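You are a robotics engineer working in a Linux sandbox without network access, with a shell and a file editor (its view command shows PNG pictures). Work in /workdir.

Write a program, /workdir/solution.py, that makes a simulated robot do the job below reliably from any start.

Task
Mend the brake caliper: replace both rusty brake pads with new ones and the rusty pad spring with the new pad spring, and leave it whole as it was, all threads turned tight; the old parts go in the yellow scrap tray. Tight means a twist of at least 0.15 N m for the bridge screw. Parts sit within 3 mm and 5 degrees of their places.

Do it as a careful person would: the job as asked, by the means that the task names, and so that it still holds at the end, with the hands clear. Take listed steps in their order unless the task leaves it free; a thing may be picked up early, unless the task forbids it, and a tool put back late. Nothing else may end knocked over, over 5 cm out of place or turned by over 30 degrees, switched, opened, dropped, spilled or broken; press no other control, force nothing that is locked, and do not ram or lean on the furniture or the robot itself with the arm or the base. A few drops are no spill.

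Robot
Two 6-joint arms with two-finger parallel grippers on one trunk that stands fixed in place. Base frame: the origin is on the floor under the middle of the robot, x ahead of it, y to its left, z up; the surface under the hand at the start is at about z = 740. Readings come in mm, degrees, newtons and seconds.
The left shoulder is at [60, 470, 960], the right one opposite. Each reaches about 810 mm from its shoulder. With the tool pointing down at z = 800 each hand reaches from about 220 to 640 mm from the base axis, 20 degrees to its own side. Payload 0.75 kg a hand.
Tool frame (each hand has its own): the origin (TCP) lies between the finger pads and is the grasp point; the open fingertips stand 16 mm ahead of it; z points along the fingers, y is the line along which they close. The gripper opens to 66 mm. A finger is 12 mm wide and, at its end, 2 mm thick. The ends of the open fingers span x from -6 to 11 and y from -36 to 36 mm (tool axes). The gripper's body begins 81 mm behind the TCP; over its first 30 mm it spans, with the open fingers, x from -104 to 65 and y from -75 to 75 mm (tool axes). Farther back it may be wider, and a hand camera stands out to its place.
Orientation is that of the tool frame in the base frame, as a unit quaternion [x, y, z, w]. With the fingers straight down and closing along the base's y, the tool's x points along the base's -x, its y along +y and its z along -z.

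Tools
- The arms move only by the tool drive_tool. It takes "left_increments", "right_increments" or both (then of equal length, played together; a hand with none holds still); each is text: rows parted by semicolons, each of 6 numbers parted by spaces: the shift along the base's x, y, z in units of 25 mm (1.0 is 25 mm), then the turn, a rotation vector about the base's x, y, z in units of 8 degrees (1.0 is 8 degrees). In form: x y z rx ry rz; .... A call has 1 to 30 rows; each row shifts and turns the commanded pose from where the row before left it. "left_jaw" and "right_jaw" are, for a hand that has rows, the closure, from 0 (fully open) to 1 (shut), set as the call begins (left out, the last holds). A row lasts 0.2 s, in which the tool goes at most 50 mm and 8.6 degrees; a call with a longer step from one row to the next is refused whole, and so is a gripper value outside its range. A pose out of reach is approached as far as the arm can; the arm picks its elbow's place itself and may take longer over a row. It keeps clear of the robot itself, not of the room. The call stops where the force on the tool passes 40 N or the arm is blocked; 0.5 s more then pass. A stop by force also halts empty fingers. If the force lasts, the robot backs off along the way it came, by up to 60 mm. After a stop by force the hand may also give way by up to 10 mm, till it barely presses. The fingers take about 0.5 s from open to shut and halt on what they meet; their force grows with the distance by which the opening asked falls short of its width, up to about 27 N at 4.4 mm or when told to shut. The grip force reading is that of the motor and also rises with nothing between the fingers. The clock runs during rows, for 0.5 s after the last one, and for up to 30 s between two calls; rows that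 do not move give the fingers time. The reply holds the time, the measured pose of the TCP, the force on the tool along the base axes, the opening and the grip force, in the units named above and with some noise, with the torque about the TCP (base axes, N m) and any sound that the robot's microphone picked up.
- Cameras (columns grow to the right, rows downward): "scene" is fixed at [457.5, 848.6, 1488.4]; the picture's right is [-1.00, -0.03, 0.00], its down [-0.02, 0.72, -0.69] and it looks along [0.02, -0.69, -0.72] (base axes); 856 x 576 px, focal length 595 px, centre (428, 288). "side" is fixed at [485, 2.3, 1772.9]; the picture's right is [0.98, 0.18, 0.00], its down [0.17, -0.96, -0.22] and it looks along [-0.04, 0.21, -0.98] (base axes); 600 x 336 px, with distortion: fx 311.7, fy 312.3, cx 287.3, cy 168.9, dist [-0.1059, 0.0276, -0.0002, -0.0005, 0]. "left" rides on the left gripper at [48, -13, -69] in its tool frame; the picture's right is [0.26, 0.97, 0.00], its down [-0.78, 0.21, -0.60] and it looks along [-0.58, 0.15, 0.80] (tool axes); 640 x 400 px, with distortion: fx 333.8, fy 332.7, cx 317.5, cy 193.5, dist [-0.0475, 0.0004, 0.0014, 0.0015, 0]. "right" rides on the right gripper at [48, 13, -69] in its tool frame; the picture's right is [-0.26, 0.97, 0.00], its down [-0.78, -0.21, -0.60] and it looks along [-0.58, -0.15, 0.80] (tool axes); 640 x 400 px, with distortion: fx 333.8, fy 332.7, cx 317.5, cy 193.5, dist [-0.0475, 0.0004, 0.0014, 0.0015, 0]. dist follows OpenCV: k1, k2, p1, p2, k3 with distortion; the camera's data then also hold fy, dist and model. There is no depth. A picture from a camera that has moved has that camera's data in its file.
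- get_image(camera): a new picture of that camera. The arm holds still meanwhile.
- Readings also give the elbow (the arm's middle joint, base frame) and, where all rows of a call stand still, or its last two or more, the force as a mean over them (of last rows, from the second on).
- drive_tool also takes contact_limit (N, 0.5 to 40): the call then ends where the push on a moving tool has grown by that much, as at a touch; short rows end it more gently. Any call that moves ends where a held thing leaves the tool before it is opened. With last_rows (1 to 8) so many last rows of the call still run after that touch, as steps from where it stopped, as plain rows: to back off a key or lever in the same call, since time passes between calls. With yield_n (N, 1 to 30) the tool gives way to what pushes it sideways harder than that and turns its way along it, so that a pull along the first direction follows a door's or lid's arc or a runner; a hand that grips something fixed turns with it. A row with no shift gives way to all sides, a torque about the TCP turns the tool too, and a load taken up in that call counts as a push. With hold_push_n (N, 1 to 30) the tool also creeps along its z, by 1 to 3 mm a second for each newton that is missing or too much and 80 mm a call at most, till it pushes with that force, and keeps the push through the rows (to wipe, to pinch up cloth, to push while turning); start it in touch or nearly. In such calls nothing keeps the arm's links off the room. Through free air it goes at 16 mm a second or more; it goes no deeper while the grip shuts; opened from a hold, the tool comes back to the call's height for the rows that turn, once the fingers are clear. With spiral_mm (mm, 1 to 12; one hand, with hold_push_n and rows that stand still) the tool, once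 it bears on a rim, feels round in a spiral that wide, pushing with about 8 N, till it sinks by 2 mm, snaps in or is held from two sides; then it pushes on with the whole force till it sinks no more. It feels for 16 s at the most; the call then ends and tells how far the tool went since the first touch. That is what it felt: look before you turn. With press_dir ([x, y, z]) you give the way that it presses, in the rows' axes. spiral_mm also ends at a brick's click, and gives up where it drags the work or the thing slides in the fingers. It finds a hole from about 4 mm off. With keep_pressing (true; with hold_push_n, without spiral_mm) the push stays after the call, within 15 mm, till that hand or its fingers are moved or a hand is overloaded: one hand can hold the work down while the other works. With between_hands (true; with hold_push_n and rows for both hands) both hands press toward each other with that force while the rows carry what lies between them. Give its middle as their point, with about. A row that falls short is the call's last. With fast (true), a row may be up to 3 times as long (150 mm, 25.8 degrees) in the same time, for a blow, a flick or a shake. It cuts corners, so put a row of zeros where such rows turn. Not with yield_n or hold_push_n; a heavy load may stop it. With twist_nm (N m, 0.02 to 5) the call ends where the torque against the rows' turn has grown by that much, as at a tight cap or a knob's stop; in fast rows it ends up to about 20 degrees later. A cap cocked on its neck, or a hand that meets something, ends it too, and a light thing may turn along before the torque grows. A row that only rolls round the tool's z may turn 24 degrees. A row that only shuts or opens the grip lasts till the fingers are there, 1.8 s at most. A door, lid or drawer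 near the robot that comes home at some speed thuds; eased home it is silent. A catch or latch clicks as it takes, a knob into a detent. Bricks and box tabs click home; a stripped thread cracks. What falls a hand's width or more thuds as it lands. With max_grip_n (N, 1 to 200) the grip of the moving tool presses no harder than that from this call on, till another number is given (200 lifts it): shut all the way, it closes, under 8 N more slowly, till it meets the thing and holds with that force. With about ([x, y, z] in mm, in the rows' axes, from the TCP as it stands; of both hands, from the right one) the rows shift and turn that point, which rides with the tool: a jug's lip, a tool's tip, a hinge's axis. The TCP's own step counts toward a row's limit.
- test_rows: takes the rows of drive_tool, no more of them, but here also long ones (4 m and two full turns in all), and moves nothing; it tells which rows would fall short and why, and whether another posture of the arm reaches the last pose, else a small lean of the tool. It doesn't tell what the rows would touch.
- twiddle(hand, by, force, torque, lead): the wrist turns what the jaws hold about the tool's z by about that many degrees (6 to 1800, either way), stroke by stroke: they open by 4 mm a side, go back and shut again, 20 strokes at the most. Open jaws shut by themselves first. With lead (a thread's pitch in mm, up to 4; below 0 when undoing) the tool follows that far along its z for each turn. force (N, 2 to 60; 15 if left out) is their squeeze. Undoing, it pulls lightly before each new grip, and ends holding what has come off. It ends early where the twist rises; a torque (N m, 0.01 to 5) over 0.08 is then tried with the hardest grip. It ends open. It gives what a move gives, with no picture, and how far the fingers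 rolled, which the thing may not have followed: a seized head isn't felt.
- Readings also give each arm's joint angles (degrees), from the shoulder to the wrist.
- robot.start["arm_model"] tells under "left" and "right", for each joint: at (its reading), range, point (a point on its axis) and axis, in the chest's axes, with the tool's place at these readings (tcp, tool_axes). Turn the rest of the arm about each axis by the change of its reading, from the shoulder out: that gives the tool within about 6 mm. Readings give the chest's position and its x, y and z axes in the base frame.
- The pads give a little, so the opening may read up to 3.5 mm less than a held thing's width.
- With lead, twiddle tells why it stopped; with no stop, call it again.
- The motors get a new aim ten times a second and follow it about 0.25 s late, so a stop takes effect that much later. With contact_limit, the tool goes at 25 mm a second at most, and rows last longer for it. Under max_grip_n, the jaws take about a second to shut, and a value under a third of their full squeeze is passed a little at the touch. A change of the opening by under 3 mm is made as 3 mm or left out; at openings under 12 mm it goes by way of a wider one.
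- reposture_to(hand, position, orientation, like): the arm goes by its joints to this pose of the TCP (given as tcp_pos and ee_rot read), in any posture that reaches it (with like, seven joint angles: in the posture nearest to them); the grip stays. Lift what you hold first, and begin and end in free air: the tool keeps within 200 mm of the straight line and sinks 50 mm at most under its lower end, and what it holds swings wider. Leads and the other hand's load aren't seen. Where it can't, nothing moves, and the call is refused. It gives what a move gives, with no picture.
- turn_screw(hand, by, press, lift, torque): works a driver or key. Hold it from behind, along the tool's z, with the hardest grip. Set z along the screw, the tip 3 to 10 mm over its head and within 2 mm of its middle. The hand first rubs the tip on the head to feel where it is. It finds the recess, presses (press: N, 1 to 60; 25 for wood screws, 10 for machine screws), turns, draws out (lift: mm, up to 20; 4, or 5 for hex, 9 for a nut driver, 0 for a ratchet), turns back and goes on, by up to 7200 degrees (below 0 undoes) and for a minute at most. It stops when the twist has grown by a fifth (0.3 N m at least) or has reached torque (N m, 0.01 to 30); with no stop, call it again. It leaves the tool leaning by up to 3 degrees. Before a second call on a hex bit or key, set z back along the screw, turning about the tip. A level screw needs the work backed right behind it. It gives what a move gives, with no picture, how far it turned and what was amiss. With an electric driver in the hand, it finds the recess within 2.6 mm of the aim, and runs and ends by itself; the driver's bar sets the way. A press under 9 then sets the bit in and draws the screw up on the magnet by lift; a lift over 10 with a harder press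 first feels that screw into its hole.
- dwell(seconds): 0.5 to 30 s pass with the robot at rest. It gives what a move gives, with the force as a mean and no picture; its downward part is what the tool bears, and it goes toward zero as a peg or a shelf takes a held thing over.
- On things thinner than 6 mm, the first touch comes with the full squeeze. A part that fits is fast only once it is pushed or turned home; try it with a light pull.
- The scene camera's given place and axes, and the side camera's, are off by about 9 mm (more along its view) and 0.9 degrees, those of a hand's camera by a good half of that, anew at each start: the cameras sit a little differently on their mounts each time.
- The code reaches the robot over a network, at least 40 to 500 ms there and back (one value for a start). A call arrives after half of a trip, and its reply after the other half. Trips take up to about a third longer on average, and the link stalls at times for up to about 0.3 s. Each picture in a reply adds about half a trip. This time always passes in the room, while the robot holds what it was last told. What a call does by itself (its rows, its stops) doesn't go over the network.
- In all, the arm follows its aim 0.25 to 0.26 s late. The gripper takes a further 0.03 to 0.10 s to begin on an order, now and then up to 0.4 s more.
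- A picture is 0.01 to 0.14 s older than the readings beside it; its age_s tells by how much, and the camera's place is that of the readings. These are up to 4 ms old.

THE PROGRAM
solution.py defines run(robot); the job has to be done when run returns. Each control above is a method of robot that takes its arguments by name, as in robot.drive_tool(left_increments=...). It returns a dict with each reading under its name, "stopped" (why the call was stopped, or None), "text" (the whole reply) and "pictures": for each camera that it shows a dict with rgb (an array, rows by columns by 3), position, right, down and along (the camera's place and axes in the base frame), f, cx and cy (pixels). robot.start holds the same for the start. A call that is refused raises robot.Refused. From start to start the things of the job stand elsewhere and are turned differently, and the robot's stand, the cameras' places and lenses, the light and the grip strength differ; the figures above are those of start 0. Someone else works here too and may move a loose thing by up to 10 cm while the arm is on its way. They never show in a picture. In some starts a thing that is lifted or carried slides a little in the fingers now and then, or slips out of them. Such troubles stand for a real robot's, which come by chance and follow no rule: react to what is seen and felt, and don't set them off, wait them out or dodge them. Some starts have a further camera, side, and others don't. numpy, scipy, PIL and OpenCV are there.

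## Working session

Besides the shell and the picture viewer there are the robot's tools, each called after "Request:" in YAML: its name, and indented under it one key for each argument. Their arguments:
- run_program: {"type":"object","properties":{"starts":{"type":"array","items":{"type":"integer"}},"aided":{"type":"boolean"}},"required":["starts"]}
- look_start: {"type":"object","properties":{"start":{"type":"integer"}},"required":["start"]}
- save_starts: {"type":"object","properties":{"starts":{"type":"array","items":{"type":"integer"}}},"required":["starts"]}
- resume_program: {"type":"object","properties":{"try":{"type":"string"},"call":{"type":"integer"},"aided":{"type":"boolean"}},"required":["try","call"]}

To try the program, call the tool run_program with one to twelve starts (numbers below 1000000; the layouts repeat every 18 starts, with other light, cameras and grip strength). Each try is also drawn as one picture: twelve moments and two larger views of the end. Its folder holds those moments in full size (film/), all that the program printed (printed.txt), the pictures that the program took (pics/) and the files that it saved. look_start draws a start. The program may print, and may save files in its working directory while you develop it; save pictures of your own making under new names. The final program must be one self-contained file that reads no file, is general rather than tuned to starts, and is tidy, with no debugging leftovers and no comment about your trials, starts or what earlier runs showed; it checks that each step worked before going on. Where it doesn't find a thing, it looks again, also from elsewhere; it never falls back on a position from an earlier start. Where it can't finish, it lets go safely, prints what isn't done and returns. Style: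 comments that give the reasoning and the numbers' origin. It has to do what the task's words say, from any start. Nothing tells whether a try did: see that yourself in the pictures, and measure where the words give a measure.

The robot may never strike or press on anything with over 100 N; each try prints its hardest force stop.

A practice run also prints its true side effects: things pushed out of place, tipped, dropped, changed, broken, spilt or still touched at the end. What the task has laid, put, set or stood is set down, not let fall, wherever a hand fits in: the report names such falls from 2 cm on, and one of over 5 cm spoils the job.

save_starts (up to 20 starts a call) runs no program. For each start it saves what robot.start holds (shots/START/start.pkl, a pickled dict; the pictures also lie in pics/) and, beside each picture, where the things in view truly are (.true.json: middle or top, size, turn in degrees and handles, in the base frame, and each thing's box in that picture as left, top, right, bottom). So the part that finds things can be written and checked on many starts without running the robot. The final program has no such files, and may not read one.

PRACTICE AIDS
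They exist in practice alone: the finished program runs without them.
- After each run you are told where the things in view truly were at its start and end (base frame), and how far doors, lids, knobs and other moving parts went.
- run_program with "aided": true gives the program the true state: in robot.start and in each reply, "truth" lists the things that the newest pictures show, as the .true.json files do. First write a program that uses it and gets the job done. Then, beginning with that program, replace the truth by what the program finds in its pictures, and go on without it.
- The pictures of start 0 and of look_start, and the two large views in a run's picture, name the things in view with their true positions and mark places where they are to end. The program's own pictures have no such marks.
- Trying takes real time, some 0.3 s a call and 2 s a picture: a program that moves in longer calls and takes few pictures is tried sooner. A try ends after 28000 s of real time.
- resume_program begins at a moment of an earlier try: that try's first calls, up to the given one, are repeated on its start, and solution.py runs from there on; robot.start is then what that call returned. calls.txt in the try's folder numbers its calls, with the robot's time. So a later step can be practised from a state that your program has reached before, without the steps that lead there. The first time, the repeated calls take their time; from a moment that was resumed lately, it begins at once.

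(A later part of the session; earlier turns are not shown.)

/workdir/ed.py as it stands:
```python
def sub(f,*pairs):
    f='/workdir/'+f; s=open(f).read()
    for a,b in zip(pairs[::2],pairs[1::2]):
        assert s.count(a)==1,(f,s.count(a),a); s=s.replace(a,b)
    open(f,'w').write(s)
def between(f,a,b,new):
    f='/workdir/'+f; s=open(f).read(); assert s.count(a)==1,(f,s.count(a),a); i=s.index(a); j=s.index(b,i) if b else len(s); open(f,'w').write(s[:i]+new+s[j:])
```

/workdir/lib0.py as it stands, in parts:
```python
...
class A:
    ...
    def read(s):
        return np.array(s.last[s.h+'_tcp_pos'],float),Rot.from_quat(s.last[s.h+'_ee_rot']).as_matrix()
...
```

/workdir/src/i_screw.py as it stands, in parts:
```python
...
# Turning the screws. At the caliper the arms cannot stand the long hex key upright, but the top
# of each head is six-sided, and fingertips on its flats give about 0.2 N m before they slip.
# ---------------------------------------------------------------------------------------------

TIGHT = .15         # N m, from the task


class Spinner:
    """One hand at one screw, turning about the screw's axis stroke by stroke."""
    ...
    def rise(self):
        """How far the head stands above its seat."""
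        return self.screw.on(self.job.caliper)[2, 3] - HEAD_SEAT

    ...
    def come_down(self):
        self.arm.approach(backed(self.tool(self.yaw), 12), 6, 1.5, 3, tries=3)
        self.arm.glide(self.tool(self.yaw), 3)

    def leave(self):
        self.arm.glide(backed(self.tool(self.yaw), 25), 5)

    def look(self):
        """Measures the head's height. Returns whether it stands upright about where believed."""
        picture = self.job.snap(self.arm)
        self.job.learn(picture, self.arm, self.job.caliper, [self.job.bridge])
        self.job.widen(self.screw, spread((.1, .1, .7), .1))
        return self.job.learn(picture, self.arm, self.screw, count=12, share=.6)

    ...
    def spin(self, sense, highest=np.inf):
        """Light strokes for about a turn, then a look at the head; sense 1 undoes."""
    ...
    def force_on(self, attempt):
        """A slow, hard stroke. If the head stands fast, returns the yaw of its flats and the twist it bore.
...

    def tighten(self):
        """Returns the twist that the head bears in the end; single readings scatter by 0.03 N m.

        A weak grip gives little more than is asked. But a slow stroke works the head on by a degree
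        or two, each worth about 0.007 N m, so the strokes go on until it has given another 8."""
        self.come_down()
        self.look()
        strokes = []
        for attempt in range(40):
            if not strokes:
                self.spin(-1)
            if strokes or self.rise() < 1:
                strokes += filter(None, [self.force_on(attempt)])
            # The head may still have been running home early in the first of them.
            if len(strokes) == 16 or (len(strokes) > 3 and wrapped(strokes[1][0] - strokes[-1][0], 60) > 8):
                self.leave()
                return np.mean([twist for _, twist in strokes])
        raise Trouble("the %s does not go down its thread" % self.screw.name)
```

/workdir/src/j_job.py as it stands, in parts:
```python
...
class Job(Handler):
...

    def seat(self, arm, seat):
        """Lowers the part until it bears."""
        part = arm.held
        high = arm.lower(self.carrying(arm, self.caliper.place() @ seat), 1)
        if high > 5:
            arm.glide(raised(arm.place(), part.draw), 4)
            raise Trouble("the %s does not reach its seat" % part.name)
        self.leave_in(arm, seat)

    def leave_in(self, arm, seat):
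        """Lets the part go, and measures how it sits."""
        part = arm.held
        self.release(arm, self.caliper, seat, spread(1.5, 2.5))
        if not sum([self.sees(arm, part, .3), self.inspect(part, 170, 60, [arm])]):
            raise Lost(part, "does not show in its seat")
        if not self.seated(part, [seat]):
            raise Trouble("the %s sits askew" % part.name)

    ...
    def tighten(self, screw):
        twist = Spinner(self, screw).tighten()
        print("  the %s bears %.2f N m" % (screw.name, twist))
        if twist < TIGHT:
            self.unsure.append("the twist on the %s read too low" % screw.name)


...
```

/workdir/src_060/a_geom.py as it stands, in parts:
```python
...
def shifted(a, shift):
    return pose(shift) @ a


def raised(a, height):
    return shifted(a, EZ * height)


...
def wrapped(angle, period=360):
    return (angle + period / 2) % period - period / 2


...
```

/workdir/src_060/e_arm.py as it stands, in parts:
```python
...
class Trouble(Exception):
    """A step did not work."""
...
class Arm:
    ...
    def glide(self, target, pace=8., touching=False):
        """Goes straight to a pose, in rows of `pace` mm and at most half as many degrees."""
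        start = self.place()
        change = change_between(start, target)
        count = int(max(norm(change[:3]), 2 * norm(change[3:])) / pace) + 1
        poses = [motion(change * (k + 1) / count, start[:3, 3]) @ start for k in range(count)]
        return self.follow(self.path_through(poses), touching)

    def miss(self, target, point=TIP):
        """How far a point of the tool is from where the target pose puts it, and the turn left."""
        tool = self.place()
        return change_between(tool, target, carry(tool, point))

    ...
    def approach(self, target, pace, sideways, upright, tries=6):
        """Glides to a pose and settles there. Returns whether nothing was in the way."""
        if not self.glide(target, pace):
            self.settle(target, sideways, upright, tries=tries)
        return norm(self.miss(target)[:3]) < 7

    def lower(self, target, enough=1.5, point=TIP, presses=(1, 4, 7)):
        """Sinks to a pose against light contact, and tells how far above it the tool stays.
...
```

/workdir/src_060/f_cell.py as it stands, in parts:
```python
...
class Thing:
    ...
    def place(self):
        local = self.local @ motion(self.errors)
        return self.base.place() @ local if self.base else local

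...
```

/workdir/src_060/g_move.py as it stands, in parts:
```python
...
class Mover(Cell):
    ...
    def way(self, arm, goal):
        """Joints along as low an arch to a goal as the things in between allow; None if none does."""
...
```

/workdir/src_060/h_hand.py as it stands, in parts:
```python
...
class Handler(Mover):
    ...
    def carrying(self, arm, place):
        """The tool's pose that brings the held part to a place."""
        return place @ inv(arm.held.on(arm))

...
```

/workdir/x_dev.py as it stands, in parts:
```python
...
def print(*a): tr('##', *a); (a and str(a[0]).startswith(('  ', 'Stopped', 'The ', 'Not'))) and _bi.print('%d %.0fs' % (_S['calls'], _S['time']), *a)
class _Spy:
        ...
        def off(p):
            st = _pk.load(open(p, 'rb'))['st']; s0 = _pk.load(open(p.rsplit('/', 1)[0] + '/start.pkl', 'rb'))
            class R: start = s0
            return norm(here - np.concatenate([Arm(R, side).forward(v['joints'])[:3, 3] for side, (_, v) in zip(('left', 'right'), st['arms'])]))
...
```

Request:
run_program:
  starts: [132,112,123,122,141,127]
  aided: true

```text
start 132: the program ran to its end; ended at 1305 s after 651 calls; force stops 0; side effects: none; picture: runs/066_start132/film.png
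truly, at the start (base frame, mm): new brake pad middle [498.0, -210.0, 776.0], turned -90.0 degrees; new brake pad middle [552.0, -210.0, 776.0], turned -90.0 degrees; new pad spring middle [417.0, -237.0, 746.0], turned 118.0 degrees; pad bridge middle [475.0, 50.0, 844.0], turned -90.0 degrees; bridge screw middle [475.0, 106.0, 843.0], turned -90.0 degrees; bridge screw middle [475.0, -6.0, 843.0], turned -90.0 degrees; rusty brake pad middle [456.0, 50.0, 816.0], turned -90.0 degrees; rusty brake pad middle [494.0, 50.0, 816.0], turned 90.0 degrees; rusty pad spring middle [475.0, 50.0, 836.0], turned -90.0 degrees; scrap top [485.0, 330.0, 744.0], turned -88.0 degrees; green t-handle hex key middle [320.0, -264.0, 800.0], turned -180.0 degrees; yellow scrap tray middle [485.0, 330.0, 760.0], turned -88.0 degrees; caliper leaflet middle [699.0, 202.0, 873.0], turned -87.0 degrees
truly, at the end (base frame, mm): new brake pad middle [498.0, -210.0, 776.0], turned -90.0 degrees; new brake pad middle [552.0, -210.0, 776.0], turned -90.0 degrees; new pad spring middle [417.0, -237.0, 746.0], turned 118.0 degrees; pad bridge middle [475.0, 50.0, 844.0], turned -90.0 degrees; bridge screw middle [475.0, 106.0, 843.0], turned -106.0 degrees; bridge screw middle [475.0, -6.0, 843.0], turned -107.0 degrees; rusty brake pad middle [456.0, 50.0, 816.0], turned -90.0 degrees; rusty brake pad middle [494.0, 50.0, 816.0], turned 90.0 degrees; rusty pad spring middle [475.0, 50.0, 836.0], turned -90.0 degrees; scrap top [485.0, 330.0, 744.0], turned -88.0 degrees; green t-handle hex key middle [320.0, -264.0, 800.0], turned -180.0 degrees; yellow scrap tray middle [485.0, 330.0, 760.0], turned -88.0 degrees
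447 897s   the far screw bears 0.14 N m
447 897s    left 20 637s 100/-19/16 100! 101/-21/19 103/-24/15 103! 104/-25/14 105/-26/10 105/-27/17 106/-28/13 107/-28/16 107/-28/11 107/-30/12
649 1296s   the hinge screw bears 0.18 N m
649 1296s    left 0 356s 99/-27/19 101/-30/20 103/27/17 105/27/15 105/25/21 106/22/17
649 1296s Not done: the twist on the far screw read too low.
calls 651 pics 63 sim 1305s real 589s cpu 31s

start 112: the program ran to its end; ended at 1749 s after 791 calls; force stops 0; side effects: none; picture: runs/066_start112/film.png
truly, at the start (base frame, mm): new brake pad middle [498.0, -210.0, 776.0], turned -90.0 degrees; new brake pad middle [552.0, -210.0, 776.0], turned -90.0 degrees; new pad spring middle [430.0, -100.0, 746.0], turned 155.0 degrees; pad bridge middle [475.0, 50.0, 844.0], turned -90.0 degrees; bridge screw middle [475.0, 106.0, 843.0], turned -90.0 degrees; bridge screw middle [475.0, -6.0, 843.0], turned -90.0 degrees; rusty brake pad middle [456.0, 50.0, 816.0], turned -90.0 degrees; rusty brake pad middle [494.0, 50.0, 816.0], turned 90.0 degrees; rusty pad spring middle [475.0, 50.0, 836.0], turned -90.0 degrees; scrap top [485.0, 330.0, 744.0], turned -88.0 degrees; green t-handle hex key middle [320.0, -264.0, 800.0], turned -180.0 degrees; yellow scrap tray middle [485.0, 330.0, 760.0], turned -88.0 degrees
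truly, at the end (base frame, mm): new brake pad middle [498.0, -210.0, 776.0], turned -90.0 degrees; new brake pad middle [552.0, -210.0, 776.0], turned -90.0 degrees; new pad spring middle [430.0, -100.0, 746.0], turned 155.0 degrees; pad bridge middle [475.0, 50.0, 844.0], turned -90.0 degrees; bridge screw middle [475.0, 106.0, 843.0], turned -107.0 degrees; bridge screw middle [475.0, -6.0, 843.0], turned -105.0 degrees; rusty brake pad middle [456.0, 50.0, 816.0], turned -90.0 degrees; rusty brake pad middle [494.0, 50.0, 816.0], turned 90.0 degrees; rusty pad spring middle [475.0, 50.0, 836.0], turned -90.0 degrees; scrap top [485.0, 330.0, 744.0], turned -88.0 degrees; green t-handle hex key middle [320.0, -264.0, 800.0], turned -180.0 degrees; yellow scrap tray middle [485.0, 330.0, 760.0], turned -88.0 degrees
380 862s   the far screw bears 0.11 N m
380 862s    right 25 584s 96/6/5 96! 98/3/9 100/1/12 100/1/12 104/-5/15 105/-2/12 105/-4/13 106/-9/13
789 1738s   the hinge screw bears 0.15 N m
789 1738s    left 0 805s 98/-27/15 98! 100/-29/14 101/29/19 102/28/15 103/27/17 104/26/12 105/26/16 105/25/14 105/25/17 106/24/16 107/24/16 107/23/13
789 1738s Not done: the twist on the far screw read too low.
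calls 791 pics 68 sim 1749s real 771s cpu 35s

start 123: the program ran to its end; ended at 1517 s after 743 calls; force stops 0; side effects: none; picture: runs/066_start123/film.png
truly, at the start (base frame, mm): new brake pad middle [548.0, -160.0, 776.0], turned -90.0 degrees; new brake pad middle [602.0, -160.0, 776.0], turned -90.0 degrees; new pad spring middle [456.0, -286.0, 746.0], turned 57.0 degrees; pad bridge middle [525.0, 100.0, 844.0], turned -90.0 degrees; bridge screw middle [525.0, 156.0, 843.0], turned -90.0 degrees; bridge screw middle [525.0, 44.0, 843.0], turned -90.0 degrees; rusty brake pad middle [506.0, 100.0, 816.0], turned -90.0 degrees; rusty brake pad middle [543.0, 100.0, 816.0], turned 90.0 degrees; rusty pad spring middle [525.0, 100.0, 836.0], turned -90.0 degrees; scrap top [535.0, 380.0, 744.0], turned -88.0 degrees; green t-handle hex key middle [370.0, -214.0, 800.0], turned -180.0 degrees; yellow scrap tray middle [535.0, 380.0, 760.0], turned -88.0 degrees
truly, at the end (base frame, mm): new brake pad middle [548.0, -160.0, 776.0], turned -90.0 degrees; new brake pad middle [602.0, -160.0, 776.0], turned -90.0 degrees; new pad spring middle [456.0, -286.0, 746.0], turned 57.0 degrees; pad bridge middle [525.0, 100.0, 844.0], turned -90.0 degrees; bridge screw middle [525.0, 156.0, 843.0], turned -108.0 degrees; bridge screw middle [525.0, 44.0, 843.0], turned -107.0 degrees; rusty brake pad middle [506.0, 100.0, 816.0], turned -90.0 degrees; rusty brake pad middle [543.0, 100.0, 816.0], turned 90.0 degrees; rusty pad spring middle [525.0, 100.0, 836.0], turned -90.0 degrees; scrap top [535.0, 380.0, 744.0], turned -88.0 degrees; green t-handle hex key middle [370.0, -214.0, 800.0], turned -180.0 degrees; yellow scrap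 tray middle [535.0, 380.0, 760.0], turned -88.0 degrees
464 968s   the far screw bears 0.17 N m
464 968s    left 25 714s 98/-26/14 100/-27/12 102/-29/14 102/-30/21 103/29/20 104/28/11 105/27/28 106/27/11 106/25/21 106/26/17 107/25/14 107/24/17
741 1508s   the hinge screw bears 0.17 N m
741 1508s    left 0 491s 97/26/15 100/25/21 102/22/15 104/20/15 104/19/16 105/18/17 106/18/15 108/15/17
741 1508s The caliper is mended.
calls 743 pics 64 sim 1517s real 710s cpu 32s

start 122: the program ran to its end; ended at 1489 s after 693 calls; force stops 0; side effects: none; picture: runs/066_start122/film.png
truly, at the start (base frame, mm): new brake pad middle [548.0, -360.0, 776.0], turned -90.0 degrees; new brake pad middle [602.0, -360.0, 776.0], turned -90.0 degrees; new pad spring middle [347.0, -152.0, 746.0], turned -110.0 degrees; pad bridge middle [525.0, -100.0, 844.0], turned -90.0 degrees; bridge screw middle [525.0, -44.0, 843.0], turned -90.0 degrees; bridge screw middle [525.0, -156.0, 843.0], turned -90.0 degrees; rusty brake pad middle [506.0, -100.0, 816.0], turned -90.0 degrees; rusty brake pad middle [544.0, -100.0, 816.0], turned 90.0 degrees; rusty pad spring middle [525.0, -100.0, 836.0], turned -90.0 degrees; scrap top [535.0, 180.0, 744.0], turned -88.0 degrees; green t-handle hex key middle [370.0, -414.0, 800.0], turned -180.0 degrees; yellow scrap tray middle [535.0, 180.0, 760.0], turned -88.0 degrees
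truly, at the end (base frame, mm): new brake pad middle [548.0, -360.0, 776.0], turned -90.0 degrees; new brake pad middle [602.0, -360.0, 776.0], turned -90.0 degrees; new pad spring middle [347.0, -152.0, 746.0], turned -110.0 degrees; pad bridge middle [525.0, -100.0, 844.0], turned -90.0 degrees; bridge screw middle [525.0, -44.0, 843.0], turned -108.0 degrees; bridge screw middle [525.0, -156.0, 843.0], turned -107.0 degrees; rusty brake pad middle [506.0, -100.0, 816.0], turned -90.0 degrees; rusty brake pad middle [544.0, -100.0, 816.0], turned 90.0 degrees; rusty pad spring middle [525.0, -100.0, 836.0], turned -90.0 degrees; scrap top [535.0, 180.0, 744.0], turned -88.0 degrees; green t-handle hex key middle [370.0, -414.0, 800.0], turned -180.0 degrees
468 998s   the far screw bears 0.15 N m
468 998s    right 25 741s 99/8/18 99/8/9 101/4/15 102/5/15 102! 104/1/20 104/3/14 104/4/14 104/2/20 104/3/12 105/2/19 108/-4/10
691 1479s   the hinge screw bears 0.18 N m
691 1479s    right 0 434s 98/17/18 100/17/17 103/14/15 104/11/20 105/11/20 106/9/17 107/8/21
691 1479s The caliper is mended.
calls 693 pics 63 sim 1489s real 669s cpu 32s

start 141: the program ran to its end; ended at 1144 s after 530 calls; force stops 0; side effects: none; picture: runs/066_start141/film.png
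truly, at the start (base frame, mm): new brake pad middle [548.0, -160.0, 776.0], turned -90.0 degrees; new brake pad middle [602.0, -160.0, 776.0], turned -90.0 degrees; new pad spring middle [456.0, -286.0, 746.0], turned 57.0 degrees; pad bridge middle [525.0, 100.0, 844.0], turned -90.0 degrees; bridge screw middle [525.0, 156.0, 843.0], turned -90.0 degrees; bridge screw middle [525.0, 44.0, 843.0], turned -90.0 degrees; rusty brake pad middle [506.0, 100.0, 816.0], turned -90.0 degrees; rusty brake pad middle [544.0, 100.0, 816.0], turned 90.0 degrees; rusty pad spring middle [525.0, 100.0, 836.0], turned -90.0 degrees; scrap top [535.0, 380.0, 744.0], turned -88.0 degrees; green t-handle hex key middle [370.0, -214.0, 800.0], turned -180.0 degrees; yellow scrap tray middle [535.0, 380.0, 760.0], turned -88.0 degrees
truly, at the end (base frame, mm): new brake pad middle [548.0, -160.0, 776.0], turned -90.0 degrees; new brake pad middle [602.0, -160.0, 776.0], turned -90.0 degrees; new pad spring middle [456.0, -286.0, 746.0], turned 57.0 degrees; pad bridge middle [525.0, 100.0, 844.0], turned -90.0 degrees; bridge screw middle [525.0, 156.0, 843.0], turned -116.0 degrees; bridge screw middle [525.0, 44.0, 843.0], turned -113.0 degrees; rusty brake pad middle [506.0, 100.0, 816.0], turned -90.0 degrees; rusty brake pad middle [544.0, 100.0, 816.0], turned 90.0 degrees; rusty pad spring middle [525.0, 100.0, 836.0], turned -90.0 degrees; scrap top [535.0, 380.0, 744.0], turned -88.0 degrees; green t-handle hex key middle [370.0, -214.0, 800.0], turned -180.0 degrees; yellow scrap tray middle [535.0, 380.0, 760.0], turned -88.0 degrees
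310 684s   the far screw bears 0.23 N m
310 684s    left 30 417s 105/27/19 107/26/19 110/21/27 112/21/23 112/20/21 113/18/28
528 1134s   the hinge screw bears 0.26 N m
528 1134s    left 0 392s 105/18/25 109/16/27 111/13/20 113/11/30 114/9/25 116/8/26
528 1134s The caliper is mended.
calls 530 pics 55 sim 1144s real 532s cpu 29s

start 127: the program ran to its end; ended at 1721 s after 875 calls; force stops 0; side effects: none; picture: runs/066_start127/film.png
truly, at the start (base frame, mm): new brake pad middle [498.0, -410.0, 776.0], turned -90.0 degrees; new brake pad middle [552.0, -410.0, 776.0], turned -90.0 degrees; new pad spring middle [593.0, -133.0, 746.0], turned -68.0 degrees; pad bridge middle [475.0, -150.0, 844.0], turned -90.0 degrees; bridge screw middle [475.0, -94.0, 843.0], turned -90.0 degrees; bridge screw middle [475.0, -206.0, 843.0], turned -90.0 degrees; rusty brake pad middle [456.0, -150.0, 816.0], turned -90.0 degrees; rusty brake pad middle [494.0, -150.0, 816.0], turned 90.0 degrees; rusty pad spring middle [475.0, -150.0, 836.0], turned -90.0 degrees; scrap top [485.0, 130.0, 744.0], turned -88.0 degrees; green t-handle hex key middle [320.0, -464.0, 800.0], turned -180.0 degrees; yellow scrap tray middle [485.0, 130.0, 760.0], turned -88.0 degrees
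truly, at the end (base frame, mm): new brake pad middle [498.0, -410.0, 776.0], turned -90.0 degrees; new brake pad middle [552.0, -410.0, 776.0], turned -90.0 degrees; new pad spring middle [593.0, -133.0, 746.0], turned -68.0 degrees; pad bridge middle [475.0, -150.0, 844.0], turned -90.0 degrees; bridge screw middle [475.0, -94.0, 843.0], turned -119.0 degrees; bridge screw middle [475.0, -206.0, 843.0], turned -113.0 degrees; rusty brake pad middle [456.0, -150.0, 816.0], turned -90.0 degrees; rusty brake pad middle [494.0, -150.0, 816.0], turned 90.0 degrees; rusty pad spring middle [475.0, -150.0, 836.0], turned -90.0 degrees; scrap top [485.0, 130.0, 744.0], turned -88.0 degrees; green t-handle hex key middle [320.0, -464.0, 800.0], turned -180.0 degrees
618 1216s   the far screw bears 0.23 N m
618 1216s    right 0 980s 112! 114/-5/23 114/-6/21 115/-8/25 115/-7/21 116/-8/19 116/-8/26 117/-9/25 117/-9/22 117/-9/25 118/-9/26 118/-11/19 118/-10/22 118/-11/24 119/-11/22 119/-11/21 119/-12/23
873 1714s   the hinge screw bears 0.30 N m
873 1714s    right 0 450s 103/15/24 106/13/28 108/10/33 109/8/26 111/7/33 112/6/33 113/6/31 113/4/29
873 1714s The caliper is mended.
calls 875 pics 69 sim 1721s real 794s cpu 34s
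```

```bash
cd /workdir && python3 - <<'E'
from ed import *
between('src/i_screw.py','    def tighten(self):',None,'''    def tighten(self):
        """Returns how tight the screw has become, in N m.

        A weak grip slips at about what is asked. But each slow stroke works the head on by a degree
        or two, which adds to that. The aim is well over the mark, as a stroke reads 0.04 N m off."""
        self.come_down()
        self.look()
        strokes = []
        for attempt in range(40):
            if not strokes:
                self.spin(-1)
            if strokes or self.rise() < 1:
                strokes += filter(None, [self.force_on(attempt)])
            if len(strokes) > 3:
                flats, twists = np.transpose(strokes[1:])   # in the first, the head may still have been running home
                tightness = twists.mean() + STIFFNESS * wrapped(flats[0] - flats[-2:], 60).mean()
                if tightness > TIGHT + .1 or len(strokes) == 16:
                    self.leave()
                    return tightness
        raise Trouble("the %s does not go down its thread" % self.screw.name)
''')
sub('src/i_screw.py','''TIGHT = .15         # N m, from the task
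''','''TIGHT = .15         # N m, from the task
STIFFNESS = .007    # N m a degree: how the twist at the wrist grows once a head is down
''','''is six-sided, and fingertips on its flats give about 0.2 N m before they slip.''','''is six-sided, and fingertips on its flats give 0.12 to 0.3 N m, by the grip's strength.''')
sub('src/j_job.py','''        twist = Spinner(self, screw).tighten()
        print("  the %s bears %.2f N m" % (screw.name, twist))
        if twist < TIGHT:''','''        tightness = Spinner(self, screw).tighten()
        print("  the %s is at about %.2f N m" % (screw.name, tightness))
        if tightness < TIGHT:''')
E
sed -n 1,12p src/i_screw.py; grep -l "spring sits askew" runs/*/trace.txt; f=$(grep -l "spring sits askew" runs/*/trace.txt | tail -1); n=$(grep -n "spring sits askew" $f | head -1 | cut -d: -f1); sed -n "$((n-32)),$((n+2))p" $f | cut -c1-190
```

```text
# ---------------------------------------------------------------------------------------------
# Turning the screws. At the caliper the arms cannot stand the long hex key upright, but the top
# of each head is six-sided, and fingertips on its flats give 0.12 to 0.3 N m, by the grip's strength.
# ---------------------------------------------------------------------------------------------

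TIGHT = .15         # N m, from the task
STIFFNESS = .007    # N m a degree: how the twist at the wrist grows once a head is down


class Spinner:
runs/051_start123/trace.txt
runs/058_start124/trace.txt
runs/060_start149/trace.txt
runs/060_start151/trace.txt
runs/060_start154/trace.txt
 795  1469   learn#199 p136 l hex key NO 0/0.00 d 0.0/0.0 
 795  1469   learn#200 p136 l scrap tray NO 81/0.74 d 0.0/0.0 at [ 10.6 280.5  21.5] yaw 2 tilt 0
 795  1469  wit#2 [324.9 -32.9 740.2] up [ 0. -0.  1.]
 798  1484   learn#201 p137 l new spring ok 143/0.99 d 0.8/0.2 at [-146.1  -79.7    7.1] yaw -97 tilt 0 ERR [-0.1  1.3  1.1] yaw 0 tilt 0
 802  1492   learn#202 p138 l new spring ok 136/0.99 d 0.4/0.1 at [-145.9  -79.8    7. ] yaw -97 tilt 0 ERR [0.1 1.2 1. ] yaw 0 tilt 0
 802  1492 located True None [0. 0. 1.] at [-145.9  -79.8    7. ] yaw -97 tilt 0 ERR [0.1 1.2 1. ] yaw 0 tilt 0
 802  1492 pick new spring left w 20 x0.0 lean 15 [-57.  61.  60. -15.  48.  46.] at [-145.9  -79.8    7. ] yaw -97 tilt 0 ERR [0.1 1.2 1. ] yaw 0 tilt 0
 806  1503   learn#203 p139 l new spring ok 129/0.97 d 0.3/0.2 at [-146.   -79.7    7. ] yaw -97 tilt 0 ERR [0.  1.3 1. ] yaw 0 tilt 0
 809  1506   learn#204 p140 l new spring ok 124/0.90 d 0.3/0.2 at [-146.1  -79.8    7. ] yaw -97 tilt 0 ERR [-0.1  1.2  1. ] yaw 0 tilt 0
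 811  1508   settle True 1 [-0.3  1.1  0.6  0.   0.1 -0.2]
 812  1508   learn#205 p141 l new spring ok 123/0.91 d 0.2/0.1 at [-146.1  -79.8    7.1] yaw -97 tilt 0 ERR [-0.1  1.2  1.1] yaw 0 tilt 0
 815  1511   settle False 2 [ 1.2 -0.6 -0.2  0.7  0.2 -0.4]
 816  1513   shut 19.4 force 33
 817  1515   settle True 0 [-1.6  1.5 -0.8  0.3  0.4  0.1]
 818  1515   learn#206 p142 l new spring ok 144/0.91 d 1.0/0.2 at [-144.8  -80.8   38.7] yaw -97 tilt 1 ERR [0.2 1.2 0.7] yaw 0 tilt 1
 821  1528   learn#207 p143 l caliper ok 34/0.77 d 0.2/0.0 
 821  1528   learn#208 p143 l new spring ok 115/0.82 d 2.6/0.7 at [-11.8   0.1 170.9] yaw 1 tilt 1 ERR [0.2 0.1 0.9] yaw -1 tilt 1
 824  1530   learn#209 p144 l caliper ok 60/1.00 d 0.2/0.0 
 824  1530   learn#210 p144 l new spring ok 108/0.96 d 0.3/1.2 at [ -1.4   0.9 130.6] yaw 1 tilt 1 ERR [-0.4 -0.1  0.6] yaw -0 tilt 0
 825  1532   settle True 0 [-0.1 -1.1  1.6  0.1 -0.5  0. ]
 826  1532   learn#211 p145 l caliper NO 25/0.85 d 0.0/0.0 
 826  1532   learn#212 p145 l new spring ok 136/0.89 d 0.6/0.9 at [  1.7   0.9 122.3] yaw 0 tilt 14 ERR [-0.3 -0.1  0.3] yaw 0 tilt 14
 827  1534   settle True 1 [-0.   0.9 -0.2 -0.3  0.1 -0.2]
 828  1535   lower -1.4 [ 0.8 -1.   1.4 -0.1  0.3 -0.1]
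 829  1536   lower -0.8 [-3.3 -4.2  0.8  0.3  0.4 -0.5]
 830  1539   lower -0.5 [-1.6 -1.8  0.5  0.2  0.4 -0.1]
 836  1544   settle False 6 [ 0.9 -0.4  1.3  0.   0.5 -0.4]
 839  1548   lower 4.8 [-1.5  3.3 -4.8  0.8  0.9  0.5]
 839  1548 release at [  1.5  -3.3 101.2] yaw -0 tilt 1 ERR [ -0.5  -4.3 -20.8] yaw -0 tilt 14 lead [ 0.4  2.   0.8 -0.  -0.3 -0.4]
 845  1553   learn#213 p146 l caliper ok 136/0.87 d 0.3/0.1 
 845  1553   learn#214 p146 l new spring ok 88/0.92 d 4.8/3.7 at [ 2.1 -3.5 98.8] yaw -1 tilt 4 ERR [ 1.1  0.5 -1.2] yaw 0 tilt 4
 847  1556   learn#215 p147 l new spring ok 98/0.99 d 0.7/0.5 at [ 1.8 -3.5 99.3] yaw -1 tilt 4 ERR [ 0.8  0.5 -0.7] yaw 0 tilt 4
 847  1556 ##   the new spring sits askew; trying again
 847  1556 pick new spring left w 20 x0.0 lean 16 [-47.  57.  49.   7.  62. -52.] at [ 1.8 -3.5 99.3] yaw -1 tilt 4 ERR [ 0.8  0.5 -0.7] yaw 0 tilt 4
 850  1560   learn#216 p148 l caliper ok 167/0.98 d 0.2/0.0 
```

```bash
cd /workdir && python3 - <<'E'
import glob,re
rows={'pad':[],'spring':[]}
for f in sorted(glob.glob('runs/0[456]*/trace.txt')):
    L=open(f).read().split('\n'); step=''
    for i,l in enumerate(L):
        if '## ' in l and not '##   ' in l: step=l.split('## ')[1]
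        if ' release ' in l and ' lower ' in L[i-1] and step.startswith('fit'):
            h=float(L[i-1].split('lower')[1].split()[0]); m=[float(x) for x in re.findall(r'-?\d+\.\d*',L[i-1].split('[')[1])][:2]
            bad=any('askew' in x or 'does not show in' in x for x in L[i:i+6])
            rows['spring' if 'spring' in step else 'pad'].append((h,round((m[0]**2+m[1]**2)**.5,1),bad))
for k,v in rows.items():
    print(k,len(v),'ok high>1:',sorted((h,m) for h,m,b in v if not b and h>1),'\n  bad:',sorted((h,m) for h,m,b in v if b))
E
```

```text
pad 146 ok high>1: [(1.1, 0.3), (1.1, 0.5), (1.1, 1.2), (1.1, 1.7), (1.2, 0.6), (1.2, 2.1), (1.2, 2.1), (1.2, 2.2), (1.3, 0.4), (1.3, 0.6), (1.3, 1.3), (1.3, 1.6), (1.3, 1.8), (1.4, 0.0), (1.4, 0.2), (1.4, 0.5), (1.4, 0.7), (1.4, 1.4), (1.4, 1.6), (1.4, 2.0), (1.4, 2.2), (1.5, 0.6), (1.5, 1.3), (1.5, 1.4), (1.5, 1.7), (1.5, 1.9), (1.5, 2.3), (1.5, 2.5), (1.5, 2.5), (1.6, 0.4), (1.6, 0.5), (1.6, 0.6), (1.6, 1.4), (1.6, 2.1), (1.6, 2.4), (1.6, 2.5), (1.7, 0.4), (1.7, 1.8), (1.8, 0.6), (1.8, 0.9), (1.8, 0.9), (1.8, 1.1), (1.8, 1.1), (1.8, 2.3), (1.8, 2.4), (1.8, 2.6), (1.8, 2.7), (1.9, 1.5), (1.9, 2.0), (2.0, 1.1), (2.0, 1.5), (2.0, 1.8), (2.1, 0.9), (2.1, 2.1), (2.2, 1.6), (2.2, 2.5), (2.4, 1.3), (2.4, 2.2), (2.6, 0.7), (2.7, 1.1), (2.8, 0.9), (3.1, 1.9), (4.3, 0.7), (4.8, 2.4)] 
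  bad: []
spring 76 ok high>1: [(1.1, 0.8), (1.1, 1.9), (1.1, 1.9), (1.1, 1.9), (1.1, 2.4), (1.1, 2.6), (1.2, 2.1), (1.2, 2.2), (1.2, 2.2), (1.2, 2.4), (1.2, 2.4), (1.2, 2.6), (1.3, 2.1), (1.4, 1.8), (1.4, 2.1), (1.4, 2.3), (1.4, 2.6), (1.6, 2.6)] 
  bad: [(4.3, 2.9), (4.3, 3.1), (4.6, 3.5), (4.7, 4.0), (4.8, 3.6), (4.8, 5.3)]
```

```bash
cd /workdir && python3 - <<'E'
from ed import *
between('src/j_job.py','    def seat(self, arm, seat):','    def leave_in','''    def seat(self, arm, seat):
        """Lowers the part until it bears. If it drifts onto a rim, it is lifted and aimed the other way."""
        part, tool = arm.held, self.carrying(arm, self.caliper.place() @ seat)
        high = arm.lower(tool, 1)
        for _ in range(2):
            if high > 3:
                aim = shifted(tool, (*(arm.miss(tool)[:2] / 2).clip(-1.5, 1.5), 0))
                arm.approach(raised(aim, 9), 3, 1, 2, tries=3)
                high = arm.lower(aim, 1)
        if high > 5:
            arm.glide(raised(arm.place(), part.draw), 4)
            raise Trouble("the %s does not reach its seat" % part.name)
        self.leave_in(arm, seat)

''')
sub('src/i_screw.py','''# Turning the screws. At the caliper the arms cannot stand the long hex key upright, but the top
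# of each head is six-sided, and fingertips on its flats give 0.12 to 0.3 N m, by the grip's strength.
''','''# Turning the screws. At the caliper the arms cannot stand the long hex key upright, but the top
# of each head is six-sided, and fingertips on its flats give 0.12 to 0.3 N m, depending on the
# grip's strength.
''')
E
cat src/a_geom.py src/b_shape.py src/f_cell.py; awk 'length>120{print FILENAME": "FNR}' src/*.py
```

```text
from collections import namedtuple
from functools import lru_cache
from itertools import islice

import cv2
import numpy as np
from scipy import ndimage
from scipy.spatial import ConvexHull, KDTree
from scipy.spatial.transform import Rotation

norm = np.linalg.norm
EX, EY, EZ = np.eye(3)
ORIGIN = np.zeros(3)


# ---------------------------------------------------------------------------------------------
# Poses. A pose is a 4 x 4 matrix in mm. A small change of a pose is six numbers: a shift in mm
# and a rotation vector in degrees, both along the base axes, turning about a named point.
# ---------------------------------------------------------------------------------------------

def turn(vector):
    return Rotation.from_rotvec(vector, degrees=True).as_matrix()


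def turn_of(matrix):
    return Rotation.from_matrix(matrix).as_rotvec(degrees=True)


def rot_x(angle):
    c, s = np.cos(np.radians(angle)), np.sin(np.radians(angle))
    return np.array([[1., 0, 0], [0, c, -s], [0, s, c]])


def rot_y(angle):
    c, s = np.cos(np.radians(angle)), np.sin(np.radians(angle))
    return np.array([[c, 0, s], [0, 1., 0], [-s, 0, c]])


def rot_z(angle):
    c, s = np.cos(np.radians(angle)), np.sin(np.radians(angle))
    return np.array([[c, -s, 0], [s, c, 0], [0, 0, 1.]])


def pose(position=(0, 0, 0), rotation=np.eye(3)):
    result = np.eye(4)
    result[:3, :3], result[:3, 3] = rotation, position
    return result


def inv(a):
    return pose(-a[:3, :3].T @ a[:3, 3], a[:3, :3].T)


def carry(a, points):
    return np.asarray(points, float) @ a[:3, :3].T + a[:3, 3]


def shifted(a, shift):
    return pose(shift) @ a


def raised(a, height):
    return shifted(a, EZ * height)


def backed(tool, distance):
    """The tool drawn back along its fingers."""
    return tool @ pose((0, 0, -distance))


def motion(change, about=ORIGIN):
    """The pose that applies a change of six numbers about the given point."""
    rotation = turn(change[3:])
    return pose(about + change[:3] - rotation @ about, rotation)


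def turned(a, vector, about):
    return motion(np.r_[ORIGIN, vector], about) @ a


def change_between(a, b, about=None):
    """The six numbers that take pose a to pose b, about a's origin unless a point is given."""
    about = a[:3, 3] if about is None else about
    step = b @ inv(a)
    return np.r_[carry(step, about) - about, turn_of(step[:3, :3])]


def unit(vector):
    return vector / norm(vector, axis=-1, keepdims=True)


def angle_between(a, b):
    return np.degrees(np.arccos(np.clip(unit(a) @ unit(b), -1, 1)))


def yaw_of(a):
    return np.degrees(np.arctan2(a[1, 0], a[0, 0]))


def wrapped(angle, period=360):
    return (angle + period / 2) % period - period / 2


def spread(mm, degrees):
    """Covariance of a change, from standard deviations (one number, or one for each axis)."""
    return np.diag(np.r_[np.ones(3) * mm, np.ones(3) * degrees] ** 2)


def lever(offset):
    """Maps a change about one point to the same change about a point lying `offset` from it."""
    result = np.eye(6)
    result[:3, 3:] = np.radians(np.cross(offset, np.eye(3)))
    return result


# ---------------------------------------------------------------------------------------------
# Shapes. Every thing is a few convex solids, each of one paint.
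# ---------------------------------------------------------------------------------------------

GREY, DARK, YELLOW, RED, RUST, BLUE, TEAL, GREEN, DIM, STEEL = range(10)


class Solid:
    """A convex hull. `trust` weighs its outline in a fit; at 0 it only hides what lies behind."""

    def __init__(self, points, paint, trust=1.0):
        self.points, self.paint, self.trust = np.asarray(points, float), paint, trust
        hull = ConvexHull(self.points)
        _, first, face = np.unique(hull.equations.round(3) + 0.0, axis=0, return_index=True,
                                   return_inverse=True)
        self.planes, face = hull.equations[first], face.ravel()
        self.triangles, self.normals = self.points[hull.simplices], hull.equations[:, :3]
        self.edges = [(*sorted(set(hull.simplices[i]) & set(hull.simplices[j])), face[i], face[j])
                      for i, near in enumerate(hull.neighbors) for j in near
                      if i < j and face[i] != face[j]]


class Shape:
    """Solids that move as one, with points every 1.5 mm along their edges."""

    def __init__(self, solids):
        self.solids = solids
        self.planes = np.vstack([s.planes for s in solids])
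        self.starts = np.cumsum([0] + [len(s.planes) for s in solids[:-1]])
        self.paints = np.array([s.paint for s in solids])
        self.corners = np.vstack([s.points for s in solids])
        self.middle = (self.corners.min(0) + self.corners.max(0)) / 2
        self.radius = norm(self.corners - self.middle, axis=1).max()
        rows = []
        for solid, start in zip(solids, self.starts):
            for a, b, face, other in solid.edges if solid.trust else []:
                a, b = solid.points[a], solid.points[b]
                count = int(np.ceil(norm(b - a) / 1.5))
                rows += [np.r_[a + (b - a) * (k + .5) / count, (b - a) / count, start + face,
                               start + other, solid.paint, solid.trust] for k in range(count)]
        rows = np.array(rows).reshape(-1, 10)
        self.spots, self.steps, self.trust = rows[:, :3], rows[:, 3:6], rows[:, 9]
        self.faces, self.spot_paint = rows[:, 6:8].astype(int), rows[:, 8].astype(int)

    def hit(self, origin, rays):
        """How far along each ray (in its own lengths) the shape begins, and the paint there."""
        slope = (rays @ self.planes[:, :3].T).astype(np.float32)
        slope[slope == 0] = 1e-9
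        reach = -(self.planes[:, :3] @ origin + self.planes[:, 3]).astype(np.float32) / slope
        enter = np.maximum.reduceat(np.where(slope < 0, reach, -np.inf), self.starts, axis=1)
        leave = np.minimum.reduceat(np.where(slope > 0, reach, np.inf), self.starts, axis=1)
        enter[(enter >= leave) | (leave <= 0)] = np.inf
        return enter.min(1), self.paints[enter.argmin(1)]

    def clearance(self, points):
        """A lower bound on each point's distance from the shape; below 0 inside it."""
        depth = points @ self.planes[:, :3].T + self.planes[:, 3]
        return np.maximum.reduceat(depth, self.starts, axis=1).min(1)

    def skin(self, count):
        """At most so many points spread over the surface, with the normal and the paint at each."""
        corners, normals, paints = (np.concatenate(x) for x in zip(*(
            (solid.triangles, solid.normals, [solid.paint] * len(solid.normals)) for solid in self.solids)))
        areas = np.cumsum(norm(np.cross(corners[:, 1] - corners[:, 0], corners[:, 2] - corners[:, 0]), axis=1))
        k = np.searchsorted(areas, (np.arange(count) + .5) / count * areas[-1])
        points = np.einsum("nc,ncx->nx", np.random.default_rng(0).dirichlet((1, 1, 1), count), corners[k])
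        outer = self.clearance(points + .5 * normals[k]) > .2
        return points[outer], normals[k[outer]], paints[k[outer]]


def joined(*members):
    """One shape from several, each given with its place."""
    return Shape([Solid(carry(place, solid.points), solid.paint, solid.trust)
                  for shape, place in members for solid in shape.solids])


def box(xs, ys, zs):
    return np.array([[x, y, z] for x in xs for y in ys for z in zs], float)


def slab(half_x, half_y, radius, zs, middle=(0, 0), count=5):
    """Corner points of an upright prism over a rectangle with rounded corners."""
    arc = np.radians(np.linspace(0, 90, count))
    quarter = np.c_[half_x - radius + radius * np.cos(arc), half_y - radius + radius * np.sin(arc)]
    ring = np.vstack([quarter * (a, b) for a in (1, -1) for b in (1, -1)])
    return np.array([[x + middle[0], y + middle[1], z]
                     for x, y in np.unique(ring.round(6), axis=0) for z in zs])


def disc(radius, zs, middle=(0, 0), count=6):
    return slab(radius, radius, radius, zs, middle, count)



# ---------------------------------------------------------------------------------------------
# What the program believes about the work cell, and how pictures correct it.
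# ---------------------------------------------------------------------------------------------

# Deviations of Arm.errors before any picture: the task's figures for the joints and the camera's
# mount, and what such a model leaves unexplained (0.4 mm, 0.15 degrees).
ARM_DOUBT = np.r_[1.2, 1.2, 1.5, 3, 3, 3, 4, 4, 3, .7, .7, 6, 4, 6, .4, .4, .4, .4, .4, .4, .15, .15, .15]
SURE = spread(.05, .05)


def standing(mm, degrees):
    """The doubt about a thing that rests on a level surface."""
    return spread((mm, mm, .3), (.2, .2, degrees))


class Thing:
    """A shape on a base: a fixture, another part, a hand, or (None) the bench.

    `local` is its pose in the base's axes, None while unknown; `errors` corrects that pose."""

    def __init__(self, name, shape, paint=None, rests=()):
        self.name, self.shape, self.paint, self.rests = name, shape, paint, rests
        self.base = self.local = self.last = None
        self.doubted = False    # whether its place is only a search's guess
        self.errors = np.zeros(6)

    def place(self):
        local = self.local @ motion(self.errors)
        return self.base.place() @ local if self.base else local

    def on(self, base):
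        return inv(base.place()) @ self.place()

    def known(self):
        return self.local is not None and (not isinstance(self.base, Thing) or self.base.known())

    def lineage(self):
        """Itself and all that carries it."""
        chain = [self]
        while chain[-1].base:
            chain.append(chain[-1].base)
        return chain


class Cell:
    """A Kalman filter over both arms' errors and the poses of all things."""

    def __init__(self, robot, things):
        self.robot, self.things = robot, things
        self.arms = [Arm(robot, side) for side in ("left", "right")]
        for arm in self.arms:
            arm.fingers = Thing("fingers", None)
            arm.fingers.base, arm.fingers.local = arm, np.eye(4)
        members = [*self.arms, *things, *(arm.fingers for arm in self.arms)]
        ends = np.cumsum([len(member.errors) for member in members])
        self.state, self.doubt = np.zeros(ends[-1]), np.zeros((ends[-1], ends[-1]))
        for member, end in zip(members, ends):
            member.span = np.arange(end - len(member.errors), end)
            member.errors = self.state[member.span[0]:end]
        for arm in self.arms:
            self.doubt[arm.span, arm.span] = ARM_DOUBT ** 2
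        self.casts = {name: Picture(data).cast for name, data in robot.start["pictures"].items()}

    def put(self, thing, base, local, doubt):
        """Starts the belief about a thing afresh; the doubt is about its own axes."""
        thing.base, thing.local, thing.errors[:] = base, local, 0
        self.doubt[thing.span] = self.doubt[:, thing.span] = 0
        self.doubt[np.ix_(thing.span, thing.span)] = doubt

    def widen(self, thing, doubt):
        self.doubt[np.ix_(thing.span, thing.span)] += doubt

    def forget(self, thing):
        """Gives up the belief about a thing, all but where it last was for sure."""
        if thing.known() and not thing.doubted:
            thing.last = thing.place()[:3, 3]
        for arm in self.arms:
            arm.held = None if arm.held is thing else arm.held
        self.put(thing, None, None, SURE)

    def riders(self, thing):
        return [other for other in self.things if other.known() and thing in other.lineage()]

    def scenery(self, arm=None, without=()):
        """All that is known to be there, with the arm's own fingers."""
        if arm:
            arm.fingers.shape = finger_shape(round(arm.gap, 1))
        return [(thing.shape, thing.place()) for thing in self.things + ([arm.fingers] if arm else [])
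                if thing.known() and thing not in without]

    def picture(self, camera):
        return Picture(self.robot.get_image(camera=camera)["pictures"][camera], self.casts[camera])

    def snap(self, arm):
        """A picture from the hand; the arm's left-over error is carried on to this posture."""
        picture = self.picture(arm.side)
        arm.joints = arm.inverse(picture.given @ inv(arm.mount))
        kept, local = arm.nearness(arm.joints) * .95, arm.span[-6:]
        self.state[local] *= kept
        self.doubt[local] *= kept
        self.doubt[:, local] *= kept
        self.doubt[local, local] += (1 - kept ** 2) * ARM_DOUBT[-6:] ** 2
        arm.seen_at = arm.joints
        return picture

    def learn(self, picture, arm, thing, along=(), count=30, share=.6, ends=.3):
        """Fits a thing's outline, with that of the things `along`, and corrects the state by it.

        Returns the share of the outline that agreed; 0, and no change, if it does not show about there."""
        others = [] if thing is arm.fingers else self.scenery(arm, (thing, *along))
        camera, place = arm.camera(), thing.place()
        about = carry(place, thing.shape.middle)
        slopes = np.zeros((6, len(self.state)))
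        for k in np.unique(np.concatenate([member.span for member in (arm, *thing.lineage())])):
            self.state[k] += .01
            slopes[:, k] = 100 * change_between(place, camera @ inv(arm.camera()) @ thing.place(), about)
            self.state[k] -= .01
        expected = slopes @ self.doubt @ slopes.T + spread(.1, .05)
        unsure = np.sqrt(np.trace(expected[:3, :3])) * picture.focal[0] / norm(about - camera[:3, 3])
        result = fit(picture, camera, [(each.shape, each.place()) for each in (thing, *along)], others,
                     expected, about, search=unsure > 6)
        change = change_between(np.eye(4), result.step, about)
        if not result.good(count, share, ends) or change @ np.linalg.solve(expected, change) > 60:
            return 0.
        gain = self.doubt @ slopes.T @ np.linalg.inv(expected)
        self.state += gain @ change
        self.doubt -= gain @ (expected - result.covariance) @ gain.T
        return result.share

    def learn_fingers(self, picture, arm):
        """The fingers' outline tells how the camera sits on its mount."""
        arm.fingers.shape = finger_shape(round(arm.gap, 1))
        return self.learn(picture, arm, arm.fingers)
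src/j_job.py: 24
src/j_job.py: 26
```

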